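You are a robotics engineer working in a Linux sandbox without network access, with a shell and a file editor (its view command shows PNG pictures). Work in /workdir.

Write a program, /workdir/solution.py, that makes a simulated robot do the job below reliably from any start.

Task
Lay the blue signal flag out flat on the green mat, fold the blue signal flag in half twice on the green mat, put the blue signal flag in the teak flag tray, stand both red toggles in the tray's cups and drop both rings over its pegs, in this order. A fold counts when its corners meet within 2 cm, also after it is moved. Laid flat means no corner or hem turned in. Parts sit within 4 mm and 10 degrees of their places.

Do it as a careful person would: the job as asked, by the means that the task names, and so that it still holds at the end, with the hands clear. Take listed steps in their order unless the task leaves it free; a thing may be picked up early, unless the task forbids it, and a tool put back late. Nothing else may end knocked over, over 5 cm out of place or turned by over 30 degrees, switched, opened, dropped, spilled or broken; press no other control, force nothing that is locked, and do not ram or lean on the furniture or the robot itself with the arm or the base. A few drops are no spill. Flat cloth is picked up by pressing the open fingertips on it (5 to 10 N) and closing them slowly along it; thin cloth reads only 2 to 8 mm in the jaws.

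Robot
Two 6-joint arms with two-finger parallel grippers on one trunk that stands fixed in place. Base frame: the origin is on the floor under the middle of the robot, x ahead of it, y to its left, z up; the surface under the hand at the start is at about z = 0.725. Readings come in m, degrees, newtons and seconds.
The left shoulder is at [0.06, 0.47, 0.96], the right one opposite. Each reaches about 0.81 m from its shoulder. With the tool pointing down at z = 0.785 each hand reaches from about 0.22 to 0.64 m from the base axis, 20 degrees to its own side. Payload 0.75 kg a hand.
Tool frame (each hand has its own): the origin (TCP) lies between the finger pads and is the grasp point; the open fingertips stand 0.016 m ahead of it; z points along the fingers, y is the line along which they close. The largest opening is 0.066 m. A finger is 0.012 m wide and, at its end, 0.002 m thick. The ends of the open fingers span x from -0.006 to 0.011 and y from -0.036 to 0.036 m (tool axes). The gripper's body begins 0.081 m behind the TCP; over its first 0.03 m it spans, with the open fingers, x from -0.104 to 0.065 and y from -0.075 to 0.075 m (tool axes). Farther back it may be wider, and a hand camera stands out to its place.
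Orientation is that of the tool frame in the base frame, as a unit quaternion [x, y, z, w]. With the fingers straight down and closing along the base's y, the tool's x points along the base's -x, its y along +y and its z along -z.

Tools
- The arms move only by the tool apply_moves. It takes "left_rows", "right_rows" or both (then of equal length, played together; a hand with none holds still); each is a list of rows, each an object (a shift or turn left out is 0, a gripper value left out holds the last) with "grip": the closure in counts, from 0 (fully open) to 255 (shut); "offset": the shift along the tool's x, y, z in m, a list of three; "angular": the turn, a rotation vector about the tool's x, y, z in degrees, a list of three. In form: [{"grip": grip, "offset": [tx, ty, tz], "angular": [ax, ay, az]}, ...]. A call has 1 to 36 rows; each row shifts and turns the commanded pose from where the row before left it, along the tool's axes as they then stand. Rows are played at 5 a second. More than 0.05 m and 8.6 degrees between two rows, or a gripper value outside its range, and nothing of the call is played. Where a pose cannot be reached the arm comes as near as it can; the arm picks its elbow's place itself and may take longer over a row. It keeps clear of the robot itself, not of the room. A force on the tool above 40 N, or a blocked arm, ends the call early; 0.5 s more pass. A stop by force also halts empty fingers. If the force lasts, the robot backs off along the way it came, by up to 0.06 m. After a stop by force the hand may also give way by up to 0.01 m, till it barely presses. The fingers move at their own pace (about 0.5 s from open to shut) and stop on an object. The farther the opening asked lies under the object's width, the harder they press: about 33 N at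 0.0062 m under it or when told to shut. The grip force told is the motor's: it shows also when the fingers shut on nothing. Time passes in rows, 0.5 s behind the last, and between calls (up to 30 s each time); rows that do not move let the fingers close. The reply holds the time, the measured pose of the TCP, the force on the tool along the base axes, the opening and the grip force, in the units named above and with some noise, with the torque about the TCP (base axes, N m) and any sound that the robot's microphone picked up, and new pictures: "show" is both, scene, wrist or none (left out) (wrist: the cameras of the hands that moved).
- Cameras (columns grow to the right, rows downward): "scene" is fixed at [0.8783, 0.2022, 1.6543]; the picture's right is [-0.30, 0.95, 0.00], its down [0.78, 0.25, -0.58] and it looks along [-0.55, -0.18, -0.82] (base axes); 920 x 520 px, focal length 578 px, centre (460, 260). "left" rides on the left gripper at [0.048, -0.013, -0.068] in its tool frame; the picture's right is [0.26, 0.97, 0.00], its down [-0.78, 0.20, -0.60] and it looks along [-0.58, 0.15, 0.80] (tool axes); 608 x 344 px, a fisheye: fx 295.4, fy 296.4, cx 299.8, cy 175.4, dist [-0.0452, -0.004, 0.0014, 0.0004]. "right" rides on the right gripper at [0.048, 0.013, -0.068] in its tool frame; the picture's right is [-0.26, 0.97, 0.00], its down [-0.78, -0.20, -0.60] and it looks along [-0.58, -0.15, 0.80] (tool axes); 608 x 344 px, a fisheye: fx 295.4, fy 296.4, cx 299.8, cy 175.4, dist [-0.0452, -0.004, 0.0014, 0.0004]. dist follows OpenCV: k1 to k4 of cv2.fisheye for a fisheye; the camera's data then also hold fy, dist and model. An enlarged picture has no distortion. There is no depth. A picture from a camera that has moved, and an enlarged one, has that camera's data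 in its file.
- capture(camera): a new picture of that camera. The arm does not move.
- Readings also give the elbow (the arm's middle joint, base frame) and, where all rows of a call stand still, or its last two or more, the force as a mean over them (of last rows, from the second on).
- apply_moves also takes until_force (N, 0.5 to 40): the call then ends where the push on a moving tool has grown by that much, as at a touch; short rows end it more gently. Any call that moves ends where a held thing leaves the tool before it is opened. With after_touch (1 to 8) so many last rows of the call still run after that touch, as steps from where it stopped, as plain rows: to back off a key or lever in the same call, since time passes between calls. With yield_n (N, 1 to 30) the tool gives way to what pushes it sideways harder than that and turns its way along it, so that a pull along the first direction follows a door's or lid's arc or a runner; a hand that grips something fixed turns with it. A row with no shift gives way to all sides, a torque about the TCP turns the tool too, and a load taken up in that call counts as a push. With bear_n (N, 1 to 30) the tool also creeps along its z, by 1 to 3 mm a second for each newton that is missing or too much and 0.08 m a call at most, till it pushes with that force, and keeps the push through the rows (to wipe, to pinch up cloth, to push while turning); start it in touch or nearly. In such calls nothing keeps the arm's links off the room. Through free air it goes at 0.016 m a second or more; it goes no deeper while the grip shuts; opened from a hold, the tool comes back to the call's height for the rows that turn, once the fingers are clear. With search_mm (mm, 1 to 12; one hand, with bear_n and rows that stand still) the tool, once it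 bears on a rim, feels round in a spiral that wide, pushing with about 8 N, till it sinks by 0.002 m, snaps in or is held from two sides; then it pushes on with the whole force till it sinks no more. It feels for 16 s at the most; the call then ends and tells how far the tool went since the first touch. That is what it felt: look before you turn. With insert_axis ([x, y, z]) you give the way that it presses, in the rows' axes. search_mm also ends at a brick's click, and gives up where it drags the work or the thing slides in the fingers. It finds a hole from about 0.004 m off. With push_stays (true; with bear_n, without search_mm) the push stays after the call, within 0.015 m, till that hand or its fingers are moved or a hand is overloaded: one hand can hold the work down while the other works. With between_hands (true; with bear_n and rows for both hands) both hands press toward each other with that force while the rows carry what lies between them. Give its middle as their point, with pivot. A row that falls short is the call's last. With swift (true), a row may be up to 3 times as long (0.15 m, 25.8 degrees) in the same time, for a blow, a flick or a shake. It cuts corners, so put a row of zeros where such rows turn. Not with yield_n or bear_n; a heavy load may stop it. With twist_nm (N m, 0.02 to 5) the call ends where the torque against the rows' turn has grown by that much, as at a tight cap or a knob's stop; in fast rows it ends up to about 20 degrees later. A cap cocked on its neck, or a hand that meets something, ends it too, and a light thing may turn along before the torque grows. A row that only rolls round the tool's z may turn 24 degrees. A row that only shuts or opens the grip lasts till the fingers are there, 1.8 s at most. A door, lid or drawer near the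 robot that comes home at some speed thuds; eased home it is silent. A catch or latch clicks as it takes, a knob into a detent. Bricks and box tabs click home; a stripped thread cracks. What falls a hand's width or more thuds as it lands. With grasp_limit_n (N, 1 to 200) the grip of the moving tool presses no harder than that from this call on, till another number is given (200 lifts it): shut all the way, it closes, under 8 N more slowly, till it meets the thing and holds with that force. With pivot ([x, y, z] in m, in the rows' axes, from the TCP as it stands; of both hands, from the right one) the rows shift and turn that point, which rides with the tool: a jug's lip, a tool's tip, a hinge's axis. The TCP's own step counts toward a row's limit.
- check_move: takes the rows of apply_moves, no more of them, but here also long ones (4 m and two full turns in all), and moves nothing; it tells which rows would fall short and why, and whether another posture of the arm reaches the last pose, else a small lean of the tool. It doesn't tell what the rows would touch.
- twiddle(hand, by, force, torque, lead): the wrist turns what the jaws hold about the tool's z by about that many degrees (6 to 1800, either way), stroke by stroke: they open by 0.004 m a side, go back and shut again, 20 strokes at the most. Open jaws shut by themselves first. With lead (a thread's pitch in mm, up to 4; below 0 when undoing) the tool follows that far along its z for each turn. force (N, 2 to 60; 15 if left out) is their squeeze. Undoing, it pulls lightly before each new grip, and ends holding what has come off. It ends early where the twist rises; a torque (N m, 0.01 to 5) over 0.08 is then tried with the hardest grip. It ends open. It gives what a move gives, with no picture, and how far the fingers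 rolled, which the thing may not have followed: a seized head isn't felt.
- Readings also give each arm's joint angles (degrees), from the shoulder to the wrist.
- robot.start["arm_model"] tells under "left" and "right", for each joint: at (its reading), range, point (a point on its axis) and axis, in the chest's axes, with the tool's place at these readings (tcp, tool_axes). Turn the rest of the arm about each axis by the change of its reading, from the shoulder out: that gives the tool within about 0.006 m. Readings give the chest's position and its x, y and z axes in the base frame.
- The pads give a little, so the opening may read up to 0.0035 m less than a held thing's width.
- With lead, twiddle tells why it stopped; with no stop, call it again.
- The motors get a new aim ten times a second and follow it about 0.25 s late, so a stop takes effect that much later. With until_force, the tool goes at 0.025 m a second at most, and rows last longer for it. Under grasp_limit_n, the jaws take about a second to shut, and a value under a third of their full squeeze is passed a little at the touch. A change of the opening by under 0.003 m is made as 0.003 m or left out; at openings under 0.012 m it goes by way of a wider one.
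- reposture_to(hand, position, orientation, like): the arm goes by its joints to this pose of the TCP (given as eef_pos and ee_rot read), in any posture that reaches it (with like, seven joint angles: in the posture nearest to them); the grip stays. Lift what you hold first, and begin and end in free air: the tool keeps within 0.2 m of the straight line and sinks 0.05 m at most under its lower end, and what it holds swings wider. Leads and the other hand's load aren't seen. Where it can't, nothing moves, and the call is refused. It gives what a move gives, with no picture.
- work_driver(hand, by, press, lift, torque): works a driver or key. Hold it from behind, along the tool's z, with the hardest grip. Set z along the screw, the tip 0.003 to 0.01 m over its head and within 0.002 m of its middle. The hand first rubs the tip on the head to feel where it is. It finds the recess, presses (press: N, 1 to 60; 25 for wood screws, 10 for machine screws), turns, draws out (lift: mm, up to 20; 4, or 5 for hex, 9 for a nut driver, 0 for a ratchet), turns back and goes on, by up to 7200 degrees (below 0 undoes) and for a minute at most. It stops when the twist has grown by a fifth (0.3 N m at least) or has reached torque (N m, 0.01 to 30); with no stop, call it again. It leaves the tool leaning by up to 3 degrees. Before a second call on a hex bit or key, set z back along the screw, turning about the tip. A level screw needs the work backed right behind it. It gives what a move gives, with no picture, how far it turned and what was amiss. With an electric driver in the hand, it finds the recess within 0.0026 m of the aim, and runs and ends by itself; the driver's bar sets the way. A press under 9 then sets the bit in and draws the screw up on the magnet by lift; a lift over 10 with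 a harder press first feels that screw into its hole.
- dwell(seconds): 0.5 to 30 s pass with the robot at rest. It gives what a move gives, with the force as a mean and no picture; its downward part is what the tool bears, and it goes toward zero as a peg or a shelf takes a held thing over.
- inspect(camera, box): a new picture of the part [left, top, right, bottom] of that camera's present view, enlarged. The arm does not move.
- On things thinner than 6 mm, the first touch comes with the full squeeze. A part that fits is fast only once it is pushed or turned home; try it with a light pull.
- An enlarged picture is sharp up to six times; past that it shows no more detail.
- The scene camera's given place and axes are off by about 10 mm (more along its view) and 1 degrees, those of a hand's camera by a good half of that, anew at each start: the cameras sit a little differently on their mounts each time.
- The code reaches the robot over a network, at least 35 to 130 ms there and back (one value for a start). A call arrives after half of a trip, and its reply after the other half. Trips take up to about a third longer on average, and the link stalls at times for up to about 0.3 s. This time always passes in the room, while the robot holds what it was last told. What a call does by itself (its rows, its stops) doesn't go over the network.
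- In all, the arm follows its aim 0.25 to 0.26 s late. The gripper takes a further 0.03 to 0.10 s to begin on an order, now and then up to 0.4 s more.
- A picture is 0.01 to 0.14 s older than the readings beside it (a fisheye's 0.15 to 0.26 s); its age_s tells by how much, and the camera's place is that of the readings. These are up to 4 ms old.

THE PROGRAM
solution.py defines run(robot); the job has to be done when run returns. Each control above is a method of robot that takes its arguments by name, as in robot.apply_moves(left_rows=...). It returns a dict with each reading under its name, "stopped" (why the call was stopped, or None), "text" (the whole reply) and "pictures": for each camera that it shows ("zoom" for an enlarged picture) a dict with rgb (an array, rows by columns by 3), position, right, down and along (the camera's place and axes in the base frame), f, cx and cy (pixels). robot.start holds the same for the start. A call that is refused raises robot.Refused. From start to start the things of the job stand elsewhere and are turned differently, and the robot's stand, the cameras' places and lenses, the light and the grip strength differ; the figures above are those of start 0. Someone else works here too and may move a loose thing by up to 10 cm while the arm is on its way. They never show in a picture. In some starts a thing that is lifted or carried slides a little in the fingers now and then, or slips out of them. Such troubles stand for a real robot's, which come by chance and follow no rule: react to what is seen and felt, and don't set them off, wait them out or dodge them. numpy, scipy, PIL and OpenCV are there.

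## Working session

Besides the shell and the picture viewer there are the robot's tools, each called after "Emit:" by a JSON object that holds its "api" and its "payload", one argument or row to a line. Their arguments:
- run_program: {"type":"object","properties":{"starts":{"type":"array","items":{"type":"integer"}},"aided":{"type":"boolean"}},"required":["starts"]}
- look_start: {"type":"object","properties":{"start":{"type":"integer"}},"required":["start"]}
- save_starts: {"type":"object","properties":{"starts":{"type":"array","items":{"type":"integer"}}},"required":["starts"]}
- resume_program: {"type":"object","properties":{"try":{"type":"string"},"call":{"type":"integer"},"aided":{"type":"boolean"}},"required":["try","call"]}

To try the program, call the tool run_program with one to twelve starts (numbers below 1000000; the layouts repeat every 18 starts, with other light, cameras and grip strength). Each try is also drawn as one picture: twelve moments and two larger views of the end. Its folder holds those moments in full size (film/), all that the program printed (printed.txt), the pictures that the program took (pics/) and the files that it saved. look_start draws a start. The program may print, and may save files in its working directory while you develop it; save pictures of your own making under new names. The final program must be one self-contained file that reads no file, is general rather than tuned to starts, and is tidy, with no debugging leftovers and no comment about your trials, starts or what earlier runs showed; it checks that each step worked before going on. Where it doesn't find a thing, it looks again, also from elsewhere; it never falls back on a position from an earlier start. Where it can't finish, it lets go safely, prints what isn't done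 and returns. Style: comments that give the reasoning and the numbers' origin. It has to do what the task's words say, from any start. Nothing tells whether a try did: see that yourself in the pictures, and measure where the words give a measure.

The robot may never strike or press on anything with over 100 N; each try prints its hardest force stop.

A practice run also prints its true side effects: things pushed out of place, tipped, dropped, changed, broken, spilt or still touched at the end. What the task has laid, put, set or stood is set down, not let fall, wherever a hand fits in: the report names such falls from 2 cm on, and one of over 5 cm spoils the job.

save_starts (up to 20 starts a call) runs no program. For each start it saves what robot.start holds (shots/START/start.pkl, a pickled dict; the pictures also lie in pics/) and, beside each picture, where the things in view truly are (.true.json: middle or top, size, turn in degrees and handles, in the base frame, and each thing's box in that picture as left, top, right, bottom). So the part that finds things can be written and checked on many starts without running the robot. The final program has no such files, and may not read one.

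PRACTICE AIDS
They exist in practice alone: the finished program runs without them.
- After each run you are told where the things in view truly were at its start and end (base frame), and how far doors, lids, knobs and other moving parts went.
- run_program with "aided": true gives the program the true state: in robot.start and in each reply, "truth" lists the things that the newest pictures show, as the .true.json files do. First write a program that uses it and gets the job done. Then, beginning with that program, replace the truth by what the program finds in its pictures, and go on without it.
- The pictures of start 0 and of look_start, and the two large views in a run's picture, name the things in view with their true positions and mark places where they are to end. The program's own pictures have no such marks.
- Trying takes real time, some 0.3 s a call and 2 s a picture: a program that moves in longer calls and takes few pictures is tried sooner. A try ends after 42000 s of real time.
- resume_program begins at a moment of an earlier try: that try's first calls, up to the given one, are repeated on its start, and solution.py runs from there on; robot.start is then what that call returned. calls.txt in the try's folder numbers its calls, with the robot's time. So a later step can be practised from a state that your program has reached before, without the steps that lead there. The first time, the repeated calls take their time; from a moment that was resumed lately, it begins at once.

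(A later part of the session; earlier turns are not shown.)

```bash
cd /workdir && ls && ls src dev && wc -l src/*.py && cat dev/y3.py
```

```text
dev
pics
runs
shots
solution.py
src
src_old
src_old2
src_old3
start0
dev:
__pycache__
an12.py
beam.py
build.py
cal
cal1.pkl
cal1.py
cal2.py
cal3.py
cal4.py
cal5.py
carve.py
col.py
devtools.py
fake.py
gaps.sh
hull.npy
last.sh
layouts.png
layouts.py
m.png
m1.png
meas.py
mont.py
plan2.py
r12.npy
replay.py
sheet.py
sheet0.png
sheet1.png
sheet2.png
show.sh
sol.py
stiff.py
stiff2.py
t_cal.py
t_corner.py
t_hair.py
t_side.py
t_tray.py
vis.py
x1.py
x10.py
x11.py
x12.py
x13.py
x14.py
x15.py
x16.py
x17.py
x18.py
x2.py
x3.py
x4.py
x5.py
x6.py
x7.py
x8.py
x9.py
xc2.py
xc3.py
xcommon.py
xlib.py
y1.py
y2.py
y3.py

src:
00_head.py
10_geom.py
20_arm.py
25_clear.py
30_calib.py
40_touch.py
45_flag_sight.py
46_tray_sight.py
50_tray.py
60_flag.py
   18 src/00_head.py
  225 src/10_geom.py
  279 src/20_arm.py
   37 src/25_clear.py
  187 src/30_calib.py
  113 src/40_touch.py
  115 src/45_flag_sight.py
   92 src/46_tray_sight.py
   86 src/50_tray.py
  185 src/60_flag.py
 1337 total
def intool(rig, tag, arm, ids):
    C = true_corners(rig)
    log('   T', tag, *[f"{i}:{mm(apply(inverse(arm.pose), C[i]) - [0, 0, TIP])}" for i in ids])

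def pairs(rig, tag):
    rig.look(rig.scene) if not rig.reply.get('truth') else None
    C = true_corners(rig); f = truth(rig)[0]
    log(f"P {tag:7s} t{rig.reply['t']:.0f} L short/in/z", mm([C[0,0]-C[3,0], C[0,1]-C[3,1]]), mm(C[[0,3],2]-TABLE), 'R', mm([C[1,0]-C[2,0], C[2,1]-C[1,1]]), mm(C[[1,2],2]-TABLE), 'at', mm(C[0,:2]), mm(C[1,:2]), f['lies_open'], f['top_z'])

def fold1(rig, corners, place):
    arms = left, right = rig.arms
    o, goals = TUNE['open1'], {}
    for arm, a, b in ((left, 0, 3), (right, 1, 2)):
        along = unit(corners[b].point - corners[a].point); inward = -arm.side * np.cross(UP, along)
        goals[arm] = tips_at((corners[a].point + corners[b].point) / 2 + inward * 0.016 + along * TUNE['bias'], attitude(bearing(inward), 5))
    rig.travel(lifted(goals, 0.04), 0.05, jaws={a: o for a in arms})
    stroke(rig, goals, TUNE['f1'], {a: [[o], [o - 0.006], [o - 0.013], [(o - 0.013) / 2 + 0.004], [0, 0]] for a in arms}, 0.0012, 0.01)
    rig.look(rig.scene); C = true_corners(rig)
    log('PINCH', *[f"{a.name[0]} w{a.width*1000:.1f} aim {mm(tips_of(a.pose)-tips_of(goals[a]))} d {mm([tips_of(a.pose)[0]-C[i,0], C[3-i,0]-tips_of(a.pose)[0]])}" for i, a in enumerate(arms)])
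    if min(a.width for a in arms) < 0.0005: raise Trouble('no pinch')
    span = min(np.linalg.norm(tips_of(left.pose) - tips_of(right.pose)) + 0.003, FLAG[1] - 0.034)
    l = (FLAG[0] - o) / 2; D = l + TUNE['run']; e = 0.30
    def hands(x, h, tilt):
        return {a: tips_at([x, place[1] + a.side * span / 2, TABLE + h], tilted(attitude(-a.side * 90, 5), -AHEAD, tilt)) for a in arms}
    def path(P): return {a: [p[a] for p in P] for a in arms}
    x0 = np.mean([tips_of(a.pose)[0] for a in arms])
    rig.run({a: [a.joints] for a in arms}, push={a: -UP for a in arms})
    rig.move(path([lifted({a: a.pose for a in arms}, 0.03), hands(x0, l + 0.03, 0), hands(e + D, l + 0.03, 25)]), 0.12, rest=3, show='wrist')
    dbg('state', rig, 'hang', arms)
    P = [hands(e + D * (1 - s), h, t) for s, h, t in ((0.38, l - 0.005, 22), (0.745, 0.51 * l, 18), (0.89, 0.33 * l, 14), (0.97, 0.025, 10), (1, 0.014, 6))]
    rig.run({a: a.line(p, [1] * len(p)) for a, p in path(P).items()}, swift=True, free=False, show='wrist')
    log('   plat', mm([platform_gap(a.pose) for a in arms]), rig.reply['stopped'] or ''); pairs(rig, 'fling')
    end = hands(0.25, 0.006, -22)
    rig.move(end, 0.06, show='wrist'); pairs(rig, 'drawn'); log('   plat', mm([platform_gap(a.pose) for a in arms]), rig.reply['stopped'] or '')
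    rig.hold(arms, 2, jaws={a: 0.014 for a in arms})
    rig.move({a: shifted(T, -T[:3, 2] * 0.04) for a, T in end.items()}, 0.08, show='wrist'); pairs(rig, 'free')
    return {a: Corner([0.25 + l - 0.003, place[1] + a.side * FLAG[1] / 2], -AHEAD, -a.side * LEFT) for a in arms}

def lower_tip_at(point, R, opening):
    upward = R[:, 1] * np.sign(R[2, 1])
    return tips_at(point + upward * opening / 2 - 0.0025 * R[:, 0], R)

def find_tent(view, corner):
    s, d = np.meshgrid(np.arange(-0.005, 0.1, 0.0005), np.arange(-0.02, 0.04, 0.0005))
    blue = opened(is_blue(smooth(sample(view.rgb, view.pixels(corner.spot(s[..., None], d[..., None], 0.001))))), 1)
    has = blue.any(0); s = s[0][has]; depth = d[blue.argmax(0), 0][has]
    if len(s) < 40: return None
    hull = cv2.convexHull(np.c_[np.r_[s, s[0], s[-1]], np.r_[depth, 1, 1]].astype(np.float32))[:, 0]
    hull = hull[hull[:, 1] < 0.5]; hull = hull[np.argsort(hull[:, 0])]
    notch = depth - np.interp(s, *hull.T); k = np.argmax(notch)
    run = ndimage.label(notch > notch[k] / 2)[0]; on = run == run[k]
    return s[on].mean(), np.interp(s[on].mean(), *hull.T), notch[k], np.ptp(s[on])

def grip2(rig, c):
    left, right = rig.arms
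    c.along = np.cross(UP, c.inward)
    span, first = TUNE['span'], TUNE['first']
    for attempt in range(2):
        T = dipped(tips_at(c.spot(first + span / 2, TUNE['inset']), attitude(bearing(c.inward), 20)), -c.along, 0.0008 if first < 0 else 0.0, span)
        rig.travel({right: shifted(T, UP * 0.04), left: resting_place(left)}, 0.05, jaws={right: span})
        stages = [[span], [span - 0.008], [span - 0.02], [(span - 0.02 + TUNE['end']) / 2, TUNE['end']]] + ([[TUNE['wide']]] if TUNE['wide'] else [])
        stroke(rig, {right: T}, 8.0, {right: stages}, 0.0015, 0.016)
        centre = (tips_of(right.pose) - c.point) @ c.along
        dbg('zoom', rig, 'tent', right); pairs(rig, 'tent')
        let_up(rig, [right])
        v = rig.peer({right: tips_at(c.spot(centre, 0.012, 0.04), attitude(bearing(c.inward), 25))}, 0.03, jaws={right: 0.05})[right]
        dbg('keep', rig, 'tentsee', v); pairs(rig, 'tentfr')
        tent = find_tent(v, c); log('   V tent', mm(centre), None if tent is None else mm(tent))
        s, d = tent[:2] if tent and tent[2] > 0.003 and abs(tent[0] - centre) < 0.016 else (centre - 0.003, 0)
        R = tilted(attitude(bearing(c.along), -12), c.inward, -TUNE['tilt'])
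        def pose(depth, h, opening=0.036): return lower_tip_at(c.spot(s, d + depth, h), R, opening)
        rig.travel({right: pose(-0.016, 0.03)}, 0.04, jaws={right: 0.036})
        rig.move({right: pose(-0.008, 0.005)}, 0.06); rig.settle({right: pose(-0.008, 0.005)}, 0.001, 3)
        dbg('zoom', rig, '2before', right)
        rig.move({right: pose(0.012, 0.005)}, 0.03); dbg('arm', rig, '2in', right, mm(tips_of(right.pose) - tips_of(pose(0.012, 0.005)))); dbg('zoom', rig, '2in', right)
        rig.move({right: pose(0.014, 0.005, 0)}, 0.02, jaws={right: 0}, rest=2); dbg('zoom', rig, '2shut', right); intool(rig, f'shut w{right.width*1000:.1f}', right, (1, 2))
        rig.move({right: shifted(right.pose, UP * 0.045 + LEFT * 0.012)}, 0.08, rest=1, show='wrist'); dbg('wrist', rig, '2up', right); intool(rig, f'up w{right.width*1000:.1f}', right, (1, 2))
        C = true_corners(rig)
        if min(C[1, 2], C[2, 2]) > TABLE + 0.022: log('GRIP ok', attempt); return
        log('GRIP FAILED', attempt)
        rig.move({right: pose(0.014, 0.008, 0)}, 0.06); rig.move({right: pose(0.012, 0.008)}, 0.04, jaws={right: 0.036})
        rig.move({right: [pose(-0.012, 0.008), pose(-0.02, 0.04)]}, 0.06); pairs(rig, 'back')
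        C = true_corners(rig); c = Corner([max(C[1, 0], C[2, 0]), C[1, 1]], -AHEAD, LEFT); first = -0.003
    raise Trouble('no end')

def fold2(rig, mat, place):
    left, right = rig.arms
    half, radius = FLAG[1] / 2 - 0.012, 0.162
    meet = max(place[1] - 0.02, mat.place[1] - 0.05, -0.02)
    start = tips_of(right.pose)
    def hand(x, y, height, tilt):
        return tips_at([x, y, TABLE + height], tilted(attitude(180, -12), LEFT, tilt))
    drawn = meet - 0.251
    rig.move({right: [hand(start[0], start[1] + 0.005, 0.09, -20), hand(start[0], (start[1] + drawn) / 2, radius + 0.015, -10), hand(start[0], drawn, radius + 0.015, -10)]}, 0.1, show='wrist')
    def find():
        C = true_corners(rig); return Corner((C[0] + C[3]) / 2, -AHEAD, -LEFT), np.clip(((C[1] + C[2]) / 2 - tips_of(right.pose))[0], 0.005, 0.04)
    dbg('state', rig, '2drag', [right]); end, off = find()
    tilt = 28
    while tilt > -10 and right.stretch(hand(start[0], end.point[1] - 0.014, 0.012, tilt)) > REACH: tilt -= 2
    log('   tilt', tilt)
    def arc(degrees):
        angle = np.radians(degrees); reach = radius * (1 - 0.1 * np.sin(2 * angle))
        return hand(end.point[0] - off, end.point[1] - half + reach * np.sin(angle), reach * np.cos(angle) + 0.012, tilt * min(1, degrees / 50))
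    for stations in ((0, 25), (50, 72)):
        reply = rig.move({right: [arc(d) for d in stations]}, 0.1, rest=1, show="wrist")
        view = View(reply["pictures"]["right"], right, right.joints); dbg('keep', rig, '2arc', view); intool(rig, 'arc', right, (1, 2))
        end, off = find(); dbg('corners', rig, 'end', [end.seen(view, 0.02, (0.06, 0.07))])
    for h in (0.03, TUNE['h2']):
        goal = {right: hand(end.point[0] - off, end.point[1] - 0.016, h, tilt)}
        reply = rig.move(goal, 0.05, rest=1, show='wrist'); dbg('keep', rig, '2low', View(reply["pictures"]["right"], right, right.joints))
        intool(rig, 'low', right, (1, 2)); end, off = find()
    goal = {right: hand(end.point[0] - off, end.point[1] - 0.016, h, tilt)}
    rig.settle(goal, 0.0015, 2); dbg('zoom', rig, '2laid', right); dbg('state', rig, '2laid', [right])
    T = shifted(goal[right], LEFT * 0.004 + UP * 0.002)
    rig.move({right: T}, 0.04, jaws={right: 0.008}, rest=1)
    if TUNE['brush']:
        T = tips_at(tips_of(T) + LEFT * 0.022, tilted(T[:3, :3], LEFT, -12))
        rig.move({right: [T, shifted(T, UP * 0.05 - LEFT * 0.01)]}, 0.06)
    else: rig.move({right: [shifted(T, -T[:3, 2] * 0.025), shifted(T, -T[:3, 2] * 0.025 + UP * 0.03 - LEFT * 0.01)]}, 0.06)
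    def see(tag):
        v = rig.peer({right: tips_at(end.spot(0.012, 0.01, 0.06), attitude(100, 20))}, 0.06, jaws={right: JAW})[right]; dbg('keep', rig, tag, v)
        dbg('keep', rig, tag + 'z', rig.close_up(right, v, [end.spot(s, d) for s in (-.025, .05) for d in (-.025, .05)])); dbg('state', rig, tag, [])
    see('FOLD2')
    T = tips_at(end.spot(0.02, 0.012), attitude(90, 15))
    rig.hold([right], 2, jaws={right: 0.02})
    rig.move({right: [shifted(T, UP * 0.04 - LEFT * 0.02), shifted(T, UP * 0.022 - LEFT * 0.016), shifted(T, UP * 0.006)]}, 0.05, free=False); bear(rig, [right], 6.0); let_up(rig, [right])
    see('PAT')
    return Corner(end.point - [0.128, 0, 0], AHEAD, -LEFT)

@guarded
def run(robot):
    rig,mat=begin(robot); k=ORDER.index(START)
    TUNE.update(open1=[0.032,0.044][k%2],f1=[8.0,11.0][k//6],bias=0.003,run=[0.118,0.09][k//3%2],
                span=[0.06,0.05][k//2%2],first=[-0.003,0.004][k//3%2],inset=0.012,end=[0.008,0.016,0.008][k%3],wide=[0.034,0,0.024][k%3],tilt=30,
                h2=[0.012,0.02][k//4%2],brush=k%2,carry=0.055)
    log('mode',*[f'{a}={b}' for a,b in TUNE.items()])
    keeper=TrayKeeper(rig)
    try:
        rig.travel({arm: resting_place(arm) for arm in rig.arms})
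        place=choose_place(rig,mat); log('place',place,mat.place)
        keeper.find(); keeper.make_room(0.27,place[1]-FLAG[1]/2+0.015)
        corners=lay_flat(rig,mat,place)
        ends=fold1(rig,corners,place)
        seen,gaps=view_layers(rig,ends); pairs(rig,'FOLD1')
        C=true_corners(rig)
        grip2(rig,seen[rig.right] if seen else Corner([max(C[1,0],C[2,0]),C[1,1]],-AHEAD,LEFT))
        end=fold2(rig,mat,place)
        stow(rig,keeper,end)
    except Trouble as e:
        log('TROUBLE',e); print('TROUBLE',e)
ORDER=[216,217,218,219,220,221,222,223,224,228,230,232]
```

```bash
cd /workdir && cat src/00_head.py src/10_geom.py src/20_arm.py
```

```text
"""Spread and fold the signal flag, stow it in the tray, then stow toggles and rings."""
import itertools

import cv2
import numpy as np
from scipy import ndimage
from scipy.optimize import least_squares
from scipy.spatial.transform import Rotation

TABLE = 0.725                      # height of the table top, from the job sheet
MAT = np.array([0.38, 0.46])       # the green mat, measured: depth and width
TIP = 0.016                        # the fingertips stand this far ahead of the TCP
JAW = 0.066                        # largest opening
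UP = np.array([0.0, 0.0, 1.0])


class Trouble(Exception):
    """A step did not work and the program has no further way to try it."""
# ---------------------------------------------------------------- geometry

def unit(v):
    v = np.asarray(v, float)
    return v / (np.linalg.norm(v, axis=-1, keepdims=True) + 1e-12)


def turn(rotvec):
    return cv2.Rodrigues(np.asarray(rotvec, float))[0]


def rotvec(R):
    return Rotation.from_matrix(R).as_rotvec()


def frame(R, p):
    T = np.eye(4)
    T[:3, :3], T[:3, 3] = R, p
    return T


def inverse(T):
    return frame(T[:3, :3].T, -T[:3, :3].T @ T[:3, 3])


def apply(T, points):
    return np.asarray(points, float) @ T[:3, :3].T + T[:3, 3]


def nudge(six):
    """A small rigid motion: rotation vector, then shift."""
    return frame(turn(six[:3]), six[3:])


def shifted(T, shift):
    return frame(T[:3, :3], T[:3, 3] + shift)


def between(A, B, s):
    """The pose a share s of the way from A to B."""
    R = A[:3, :3] @ turn(s * rotvec(A[:3, :3].T @ B[:3, :3]))
    return frame(R, (1 - s) * A[:3, 3] + s * B[:3, 3])


def heading(degrees):
    a = np.radians(degrees)
    return np.array([np.cos(a), np.sin(a), 0.0])


def bearing(v):
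    return np.degrees(np.arctan2(v[1], v[0]))


def wrapped(degrees, period=360.0):
    return (degrees + period / 2) % period - period / 2


def at(xy, z):
    return np.array([xy[0], xy[1], z], float)


def attitude(yaw, lean=0.0, roll=0.0):
    """Tool axes for fingers that point down and lean toward the bearing yaw.

    The jaws close square to that bearing, and the hand camera looks along it.
    """
    fingers_down = np.diag([-1.0, 1.0, -1.0])
    return Rotation.from_euler("ZYX", [yaw, -lean, roll], degrees=True).as_matrix() @ fingers_down


def tips_at(point, R):
    """The tool pose that puts the middle of the fingertips on a point."""
    return frame(R, np.asarray(point, float) - TIP * R[:, 2])


def tips_of(T):
    return T[:3, 3] + TIP * T[:3, 2]


# ---------------------------------------------------------------- pictures

class View:
    """A picture with its lens and the camera's calibrated pose."""

    def __init__(self, picture, owner, joints=None):
        self.rgb = (np.asarray(picture["rgb"]) * owner.balance).astype(np.float32)
        self.focal = np.array([picture["f"], picture.get("fy", picture["f"])])
        self.centre = np.array([picture["cx"], picture["cy"]]) - 0.5
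        self.dist = picture["dist"] if picture.get("model") == "fisheye" else None
        u, _, v = np.linalg.svd(np.array([picture[k] for k in ("right", "down", "along")]).T)
        self.told = frame(u @ v, picture["position"])
        self.owner, self.joints = owner, joints
        self.place()

    def place(self):
        self.pose = self.owner.camera_pose(self.told, self.joints)
        self.eye = self.pose[:3, 3]

    def _bend(self, angle):
        return 1 + sum(k * angle ** (2 * i + 2) for i, k in enumerate(self.dist))

    def own_rays(self, pixels):
        xy = (np.asarray(pixels, float) - self.centre) / self.focal
        if self.dist is None:
            return unit(np.concatenate([xy, np.ones_like(xy[..., :1])], -1))
        angle = bent = np.linalg.norm(xy, axis=-1, keepdims=True)
        for _ in range(8):
            angle = bent / self._bend(angle)
        return np.concatenate([unit(xy) * np.sin(angle), np.cos(angle)], -1)

    def rays(self, pixels):
        return self.own_rays(pixels) @ self.pose[:3, :3].T

    def on_level(self, pixels, z):
        d = self.rays(pixels)
        return self.eye + d * (z - self.eye[2]) / np.minimum(d[..., 2:], -1e-3)

    def pixels(self, points):
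        c = apply(inverse(self.pose), points)
        if self.dist is None:
            return c[..., :2] / np.maximum(c[..., 2:], 1e-3) * self.focal + self.centre
        angle = np.arctan2(np.linalg.norm(c[..., :2], axis=-1, keepdims=True), c[..., 2:])
        return unit(c[..., :2]) * angle * self._bend(angle) * self.focal + self.centre

    def shows(self, points, margin=0):
        p = self.pixels(points)
        size = np.array(self.rgb.shape[1::-1])
        return np.all((p >= margin) & (p <= size - 1 - margin), axis=-1)


class Plan:
    """A picture redrawn as seen from straight above, on the level z."""

    def __init__(self, view, middle, half, z, step=0.001):
        self.step, self.z = step, z
        self.origin = np.asarray(middle[:2], float) - half
        n = np.round(2 * np.broadcast_to(half, 2) / step).astype(int) + 1
        grid = np.stack(np.meshgrid(np.arange(n[0]), np.arange(n[1])), -1)
        self.points = self.world(grid)
        p = view.pixels(self.points).astype(np.float32)
        self.rgb = cv2.remap(view.rgb, p[..., 0], p[..., 1], cv2.INTER_LINEAR)

    def world(self, cells):
        xy = np.asarray(cells, float) * self.step + self.origin
        return np.concatenate([xy, np.full_like(xy[..., :1], self.z)], -1)

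    def cells(self, points):
        return (np.asarray(points, float)[..., :2] - self.origin) / self.step


def sample(image, pixels):
    """Bilinear values of an image at pixel positions."""
    where = [pixels[..., 1], pixels[..., 0]]
    if image.ndim == 2:
        return ndimage.map_coordinates(image, where, order=1, mode="nearest")
    return np.stack([sample(image[..., k], pixels) for k in range(image.shape[2])], -1)


def smooth(rgb, sigma=1.0):
    return cv2.GaussianBlur(rgb.astype(np.float32), (0, 0), sigma)


def edges(grey, least):
    """Sub-pixel edge points of a smooth image, with normals toward the brighter side."""
    gx, gy = cv2.Sobel(grey, cv2.CV_32F, 1, 0) / 8, cv2.Sobel(grey, cv2.CV_32F, 0, 1) / 8
    slope = np.hypot(gx, gy)
    v, u = np.nonzero(slope > least)
    p, n, here = np.c_[u, v].astype(float), unit(np.c_[gx[v, u], gy[v, u]]), slope[v, u]
    a, b = sample(slope, p - n), sample(slope, p + n)
    crest = (here >= a) & (here > b)
    p += n * (0.5 * (a - b) / np.minimum(a + b - 2 * here, -1e-6))[:, None]
    return p[crest], n[crest]


def blobs(mask, least=1):
    """The connected parts of a mask with at least so many pixels, largest first."""
    _, labels, stats, _ = cv2.connectedComponentsWithStats(mask.astype(np.uint8))
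    area = stats[:, cv2.CC_STAT_AREA]
    return [labels == i for i in np.argsort(-area) if i > 0 and area[i] >= least]


def disc(radius):
    return cv2.getStructuringElement(cv2.MORPH_ELLIPSE, (2 * radius + 1, 2 * radius + 1))


def opened(mask, radius):
    return cv2.morphologyEx(mask.astype(np.uint8), cv2.MORPH_OPEN, disc(radius)) > 0


def closed(mask, radius):
    return cv2.morphologyEx(mask.astype(np.uint8), cv2.MORPH_CLOSE, disc(radius)) > 0


def grown(mask, radius):
    return cv2.dilate(mask.astype(np.uint8), disc(radius)) > 0


def channels(rgb):
    return np.moveaxis(np.asarray(rgb, np.float32) + 1, -1, 0)


# Colours are told by ratios of the channels, which hold under any brightness.
def is_green(rgb):
    r, g, b = channels(rgb)
    return (g > 1.15 * r) & (g > 1.08 * b) & (g > 30)


def is_blue(rgb):
    r, g, b = channels(rgb)
    return (b > 1.9 * r) & (b > 1.5 * g) & (b > 40)


def is_red(rgb):
    r, g, b = channels(rgb)
    return (r > 2.0 * g) & (r > 1.8 * b) & (g < 1.45 * b + 6) & (r > 50)


def is_wood(rgb):
    r, g, b = channels(rgb)
    return (r > 1.12 * g) & (g > 1.17 * b) & (r > 1.45 * b) & (r > 35)


def is_brass(rgb):
    r, g, b = channels(rgb)
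    return (g > 0.66 * r) & (g < 1.05 * r) & (b < 0.5 * g) & (g > 35)
# ---------------------------------------------------------------- arms and cameras

HAND = 0.2      # from the wrist's centre to the TCP, as in the arm model
# How far each joint trails its command through friction, measured in free air.
STICTION = np.radians([0.17, 0.9, 0.5, 0.3, 0.5, 0.35])
# The torque per radian of lead, from how far the hand gives under a known push.
STIFFNESS = np.array([200.0, 200.0, 170.0, 30.0, 45.0, 30.0])


class SceneCamera:
    name = "scene"

    def __init__(self):
        self.mount, self.balance = np.zeros(6), np.ones(3)

    def camera_pose(self, told, joints):
        return told @ nudge(self.mount)


class Arm:
    """One arm: its kinematics, its calibration and the pose last commanded.

    The readings come from the motors, so the true pose is that of joints which
    stand off by small constant angles. All callers work in true poses.
    """

    def __init__(self, name, start):
        self.name, self.side = name, 1 if name == "left" else -1
        model = start["arm_model"][name]
        self.real = [j for j, axis in enumerate(model["axis"]) if np.any(axis)]
        chest = frame(np.array(start["chest axes"]).T, start["chest position"])
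        self.axes = unit(np.array(model["axis"])[self.real] @ chest[:3, :3].T)
        self.points = apply(chest, np.array(model["point"])[self.real])
        self.zero = np.radians(model["at"])[self.real]
        self.limits = np.radians(model["range"])[self.real]
        u, _, v = np.linalg.svd(np.array(model["tool_axes"]).T)
        self.home = chest @ frame(u @ v, model["tcp"])
        self.shoulder = self.points[1]
        self.offsets, self.mount, self.balance = np.zeros(6), np.zeros(6), np.ones(3)
        self.joints = self.zero
        self.read(start)
        self.command, self.grip, self.push = self.joints, 0.0, np.zeros(3)

    def read(self, reply):
        def get(key):
            return reply[f"{self.name}_{key}"]
        self.told = frame(Rotation.from_quat(get("ee_rot")).as_matrix(), get("eef_pos"))
        # The pose is read more finely than the joint angles, so these are refined from it.
        self.joints = self.solve(self.told, np.radians(get("joint angles"))[self.real])[0]
        self.width, self.force = get("grip_width"), np.array(get("ft_force"))

    def chain(self, q):
        """Tool pose, joint axes and a point on each axis at the joint angles q."""
        T, axes, points = np.eye(4), [], []
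        for axis, point, angle in zip(self.axes, self.points, q - self.zero):
            axes.append(T[:3, :3] @ axis)
            points.append(T[:3, :3] @ point + T[:3, 3])
            R = turn(axis * angle)
            T = T @ frame(R, point - R @ point)
        return T @ self.home, np.array(axes), np.array(points)

    def solve(self, goal, q=None):
        """Joint angles for a tool pose by damped Newton steps, and whether they reach it."""
        q = np.array(self.joints if q is None else q)
        for _ in range(60):
            T, axes, points = self.chain(q)
            # The hand's length weighs turns against shifts.
            miss = np.r_[goal[:3, 3] - T[:3, 3], HAND * rotvec(goal[:3, :3] @ T[:3, :3].T)]
            if np.linalg.norm(miss) < 5e-5:
                return q, True
            J = np.c_[np.cross(axes, T[:3, 3] - points), HAND * axes].T
            step = np.linalg.solve(J.T @ J + 1e-5 * np.eye(6), J.T @ miss)
            q = np.clip(q + step * min(1, 0.3 / np.abs(step).max()), *self.limits.T)
        return q, False

    def posture(self, goal):
        """The usual joint angles (elbow up, wrist bent down) for a pose, or None."""
        azimuth = self.outward(goal[:3, 3] - HAND * goal[:3, 2])
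        roll = wrapped(bearing(goal[:3, 1]) - 90 - azimuth)
        for guess in (roll, roll - 360 * np.sign(roll)):
            q, reached = self.solve(goal, np.radians([-self.side * azimuth, 20, 100, 0, 60,
                                                      self.side * np.clip(guess, -170, 170)]))
            if reached and q[4] > 0:
                return q
        return None

    def error(self, q):
        """What turns a pose as read at the joint angles q into the true one."""
        return self.chain(q + self.offsets)[0] @ inverse(self.chain(q)[0])

    def camera_pose(self, told, joints):
        return self.error(joints) @ told @ nudge(self.mount)

    @property
    def pose(self):
        return self.chain(self.joints + self.offsets)[0]

    def outward(self, point):
        return bearing(np.asarray(point)[:2] - self.shoulder[:2])

    def stretch(self, goal):
        """Distance from shoulder to wrist; the arm is straight at 0.606 m."""
        return np.linalg.norm(goal[:3, 3] - HAND * goal[:3, 2] - self.shoulder)

    def line(self, goals, counts):
        """Joint angles (as read) along straight lines through true poses."""
        q, last, track = self.joints + self.offsets, self.pose, []
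        for goal, n in zip(goals, counts):
            for i in range(n):
                q = self.solve(between(last, goal, (i + 1) / n), q)[0]
                track.append(q - self.offsets)
            last = goal
        return track

    def bend(self, q, force):
        """The lead of each joint that makes the fingertips push with this force."""
        T, axes, points = self.chain(q)
        return np.cross(axes, tips_of(T) - points) @ force / STIFFNESS

    def commands(self, track, push):
        """Joint commands for a track: each joint is led by as much as friction holds it back.

        The push of the fingertips changes to the new one over the first rows.
        """
        lead = self.command - self.joints - self.bend(self.joints, self.push)
        last, out = self.joints, []
        for i, q in enumerate(track):
            lead = np.clip(lead + 6 * (q - last), -STICTION, STICTION)
            share = min(1, (i + 1) / min(len(track), 3))
            out.append(q + lead + self.bend(q, self.push + share * (push - self.push)))
            last = q
        self.push = push
        return out

    def reckon(self, track):
        """Correct the command, which the robot does not report, after a move in free air.

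        Pressing and stops shift it, but a joint that has just moved trails it by its stiction.
        """
        lead = self.command - self.joints
        lately = track[-1] - track[max(len(track) - 4, 0)]
        lead = np.where(np.abs(lately) > 1.5 * STICTION, np.sign(lately) * STICTION, lead)
        self.command = self.joints + np.clip(lead, -2 * STICTION, 2 * STICTION)


class Rig:
    """Both arms and the three cameras behind the robot's calls."""

    def __init__(self, robot):
        self.robot = robot
        self.left, self.right = self.arms = [Arm(n, robot.start) for n in ("left", "right")]
        self.scene = SceneCamera()
        self.reply = robot.start

    def look(self, camera, box=None):
        if box is None:
            picture = self.robot.capture(camera=camera.name)["pictures"][camera.name]
        else:
            box = [int(round(b)) for b in box]
            picture = self.robot.inspect(camera=camera.name, box=box)["pictures"]["zoom"]
        return View(picture, camera, getattr(camera, "joints", None))

    def play(self, commands, grips=None, **options):
        """Send each arm through its list of joint commands, one row each."""
        rows = {arm: [] for arm in commands}
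        for k in range(len(next(iter(commands.values())))):
            ends = {arm: (arm.chain(arm.command)[0], arm.chain(c[k])[0]) for arm, c in commands.items()}
            # A row may shift by 0.05 m and turn by 8.6 degrees; swift ones by three times that.
            scale = 3 if options.get("swift") else 1
            n = max(count_rows(A, B, 0.049 * scale, 0.148 * scale) for A, B in ends.values())
            for arm, (A, B) in ends.items():
                arm.command = commands[arm][k]
                for i in range(n):
                    step = inverse(between(A, B, i / n)) @ between(A, B, (i + 1) / n)
                    rows[arm].append({"offset": step[:3, 3].round(6).tolist(),
                                      "angular": np.degrees(rotvec(step[:3, :3])).round(4).tolist()})
                    if grips and arm in grips:
                        arm.grip = rows[arm][-1]["grip"] = float(np.clip(grips[arm][k], 0, 255))
        for first in range(0, len(rows[arm]), 36):
            part = {a.name + "_rows": r[first:first + 36] for a, r in rows.items()}
            self.reply = self.robot.apply_moves(**part, **options)
            for arm in self.arms:
                arm.read(self.reply)
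            if self.reply["stopped"]:
                for arm in commands:
                    arm.command = arm.joints
                break
        return self.reply

    def run(self, tracks, rest=0, free=True, jaws=None, push=None, **options):
        """Follow joint tracks, while the jaws go evenly to the given openings."""
        count = len(next(iter(tracks.values())))
        grips = {arm: np.linspace(arm.grip, 255 * (1 - width / JAW), count + 1)[1:]
                 for arm, width in (jaws or {}).items()}
        commands = {arm: arm.commands(track, push[arm] if push else np.zeros(3))
                    for arm, track in tracks.items()}
        starts = {arm: arm.joints for arm in tracks}
        reply = self.play({arm: c + c[-1:] * rest for arm, c in commands.items()},
                          {arm: np.r_[g, [g[-1]] * rest] for arm, g in grips.items()}, **options)
        if free and not push and not reply["stopped"] and "bear_n" not in options:
            for arm, track in tracks.items():
                arm.reckon([starts[arm]] + track)
        return reply

    def move(self, paths, speed=0.15, **options):
        """Move on straight lines through true poses, the arms in step; speed is in m/s."""
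        paths = {arm: p if isinstance(p, list) else [p] for arm, p in paths.items()}
        counts = np.max([[count_rows(A, B, speed / 5, 0.13) for A, B in zip([arm.pose] + p, p)]
                         for arm, p in paths.items()], axis=0)
        return self.run({arm: arm.line(p, counts) for arm, p in paths.items()}, **options)

    def travel(self, goals, height=0.08, **options):
        """Go up till all of each hand is so far above the table, across, and down to the goals."""
        def raised(T):
            lowest = min(apply(T, BODY_POINTS)[:, 2].min(), tips_of(T)[2] - 0.033 * abs(T[2, 1]))
            return shifted(T, UP * max(0.0, TABLE + height - lowest))
        ways = {arm: [arm.pose, raised(arm.pose), raised(goal), goal] for arm, goal in goals.items()}
        postures = {arm: arm.posture(way[2]) for arm, way in ways.items()}
        if any(q is None for q in postures.values()):
            raise Trouble("a place is out of reach")
        tracks = {arm: [arm.joints] for arm in goals}
        for leg in range(3):
            count = max(count_rows(way[leg], way[leg + 1], 0.046, 0.135) for way in ways.values())
            if all(np.allclose(way[leg], way[leg + 1], atol=0.004) for way in ways.values()) and leg != 1:
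                continue
            for arm, way in ways.items():
                q = first = tracks[arm][-1] + arm.offsets
                for share in np.arange(1, count + 1) / count:
                    T = between(way[leg], way[leg + 1], share)
                    if leg == 1:
                        # The joints choose the way round, so that none of them meets its stop.
                        q = first + share * (postures[arm] - first)
                        T[:3, :3] = arm.chain(q)[0][:3, :3]
                    q = arm.solve(T, q)[0]
                    tracks[arm].append(q - arm.offsets)
        return self.run({arm: track[1:] for arm, track in tracks.items()}, **options)

    def peer(self, goals, height=0.08, **options):
        """Travel to these poses and return what each hand's camera sees there."""
        # The pictures are up to 0.26 s old, so the hands rest a moment first.
        reply = self.travel(goals, height, rest=2, show="wrist", **options)
        return {arm: View(reply["pictures"][arm.name], arm, arm.joints) for arm in goals}

    def close_up(self, camera, view, points):
        """An enlarged picture round these points; view is the camera's present whole picture."""
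        pixels, size = view.pixels(np.array(points)), np.array(view.rgb.shape[1::-1])
        low, high = np.clip(pixels.min(0), 0, size - 50), np.clip(pixels.max(0), 50, size)
        return self.look(camera, np.r_[low, np.maximum(high, low + 50)])

    def settle(self, goals, within=0.001, tries=6, level=False):
        """Work off what is left between the hands and their goals; level: sideways only."""
        for _ in range(tries):
            commands = {}
            for arm, goal in goals.items():
                miss = (tips_of(goal) - tips_of(arm.pose)) * [1, 1, 0.3 if level else 1]
                twist = rotvec(goal[:3, :3] @ arm.pose[:3, :3].T)
                if np.linalg.norm(miss) > within or np.linalg.norm(twist) > 0.02:
                    step = arm.line([goal], [1])[0] - arm.joints
                    lead = arm.command - arm.joints
                    # A joint that has to turn back is first freed of most of its old lead.
                    back = (np.abs(step) > 0.15 * STICTION) & (lead * np.sign(step) < 0.5 * STICTION)
                    lead = np.where(back, 0.5 * STICTION * np.sign(step), lead)
                    commands[arm] = [arm.joints + lead + step]
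            if not commands:
                return True
            self.play(commands)
        return False

    def hold(self, arms, rows, jaws=None, **options):
        """Stand still for so many rows, while the jaws go to the given openings."""
        grips = {arm: np.linspace(arm.grip, 255 * (1 - width / JAW), rows + 1)[1:]
                 for arm, width in (jaws or {}).items()}
        return self.play({arm: [arm.command] * rows for arm in arms}, grips, **options)


def count_rows(A, B, shift, twist):
    """How many rows lead from one pose to another within these steps."""
    return int(np.ceil(max(np.linalg.norm(B[:3, 3] - A[:3, 3]) / shift,
                           np.linalg.norm(rotvec(A[:3, :3].T @ B[:3, :3])) / twist, 1)))
```

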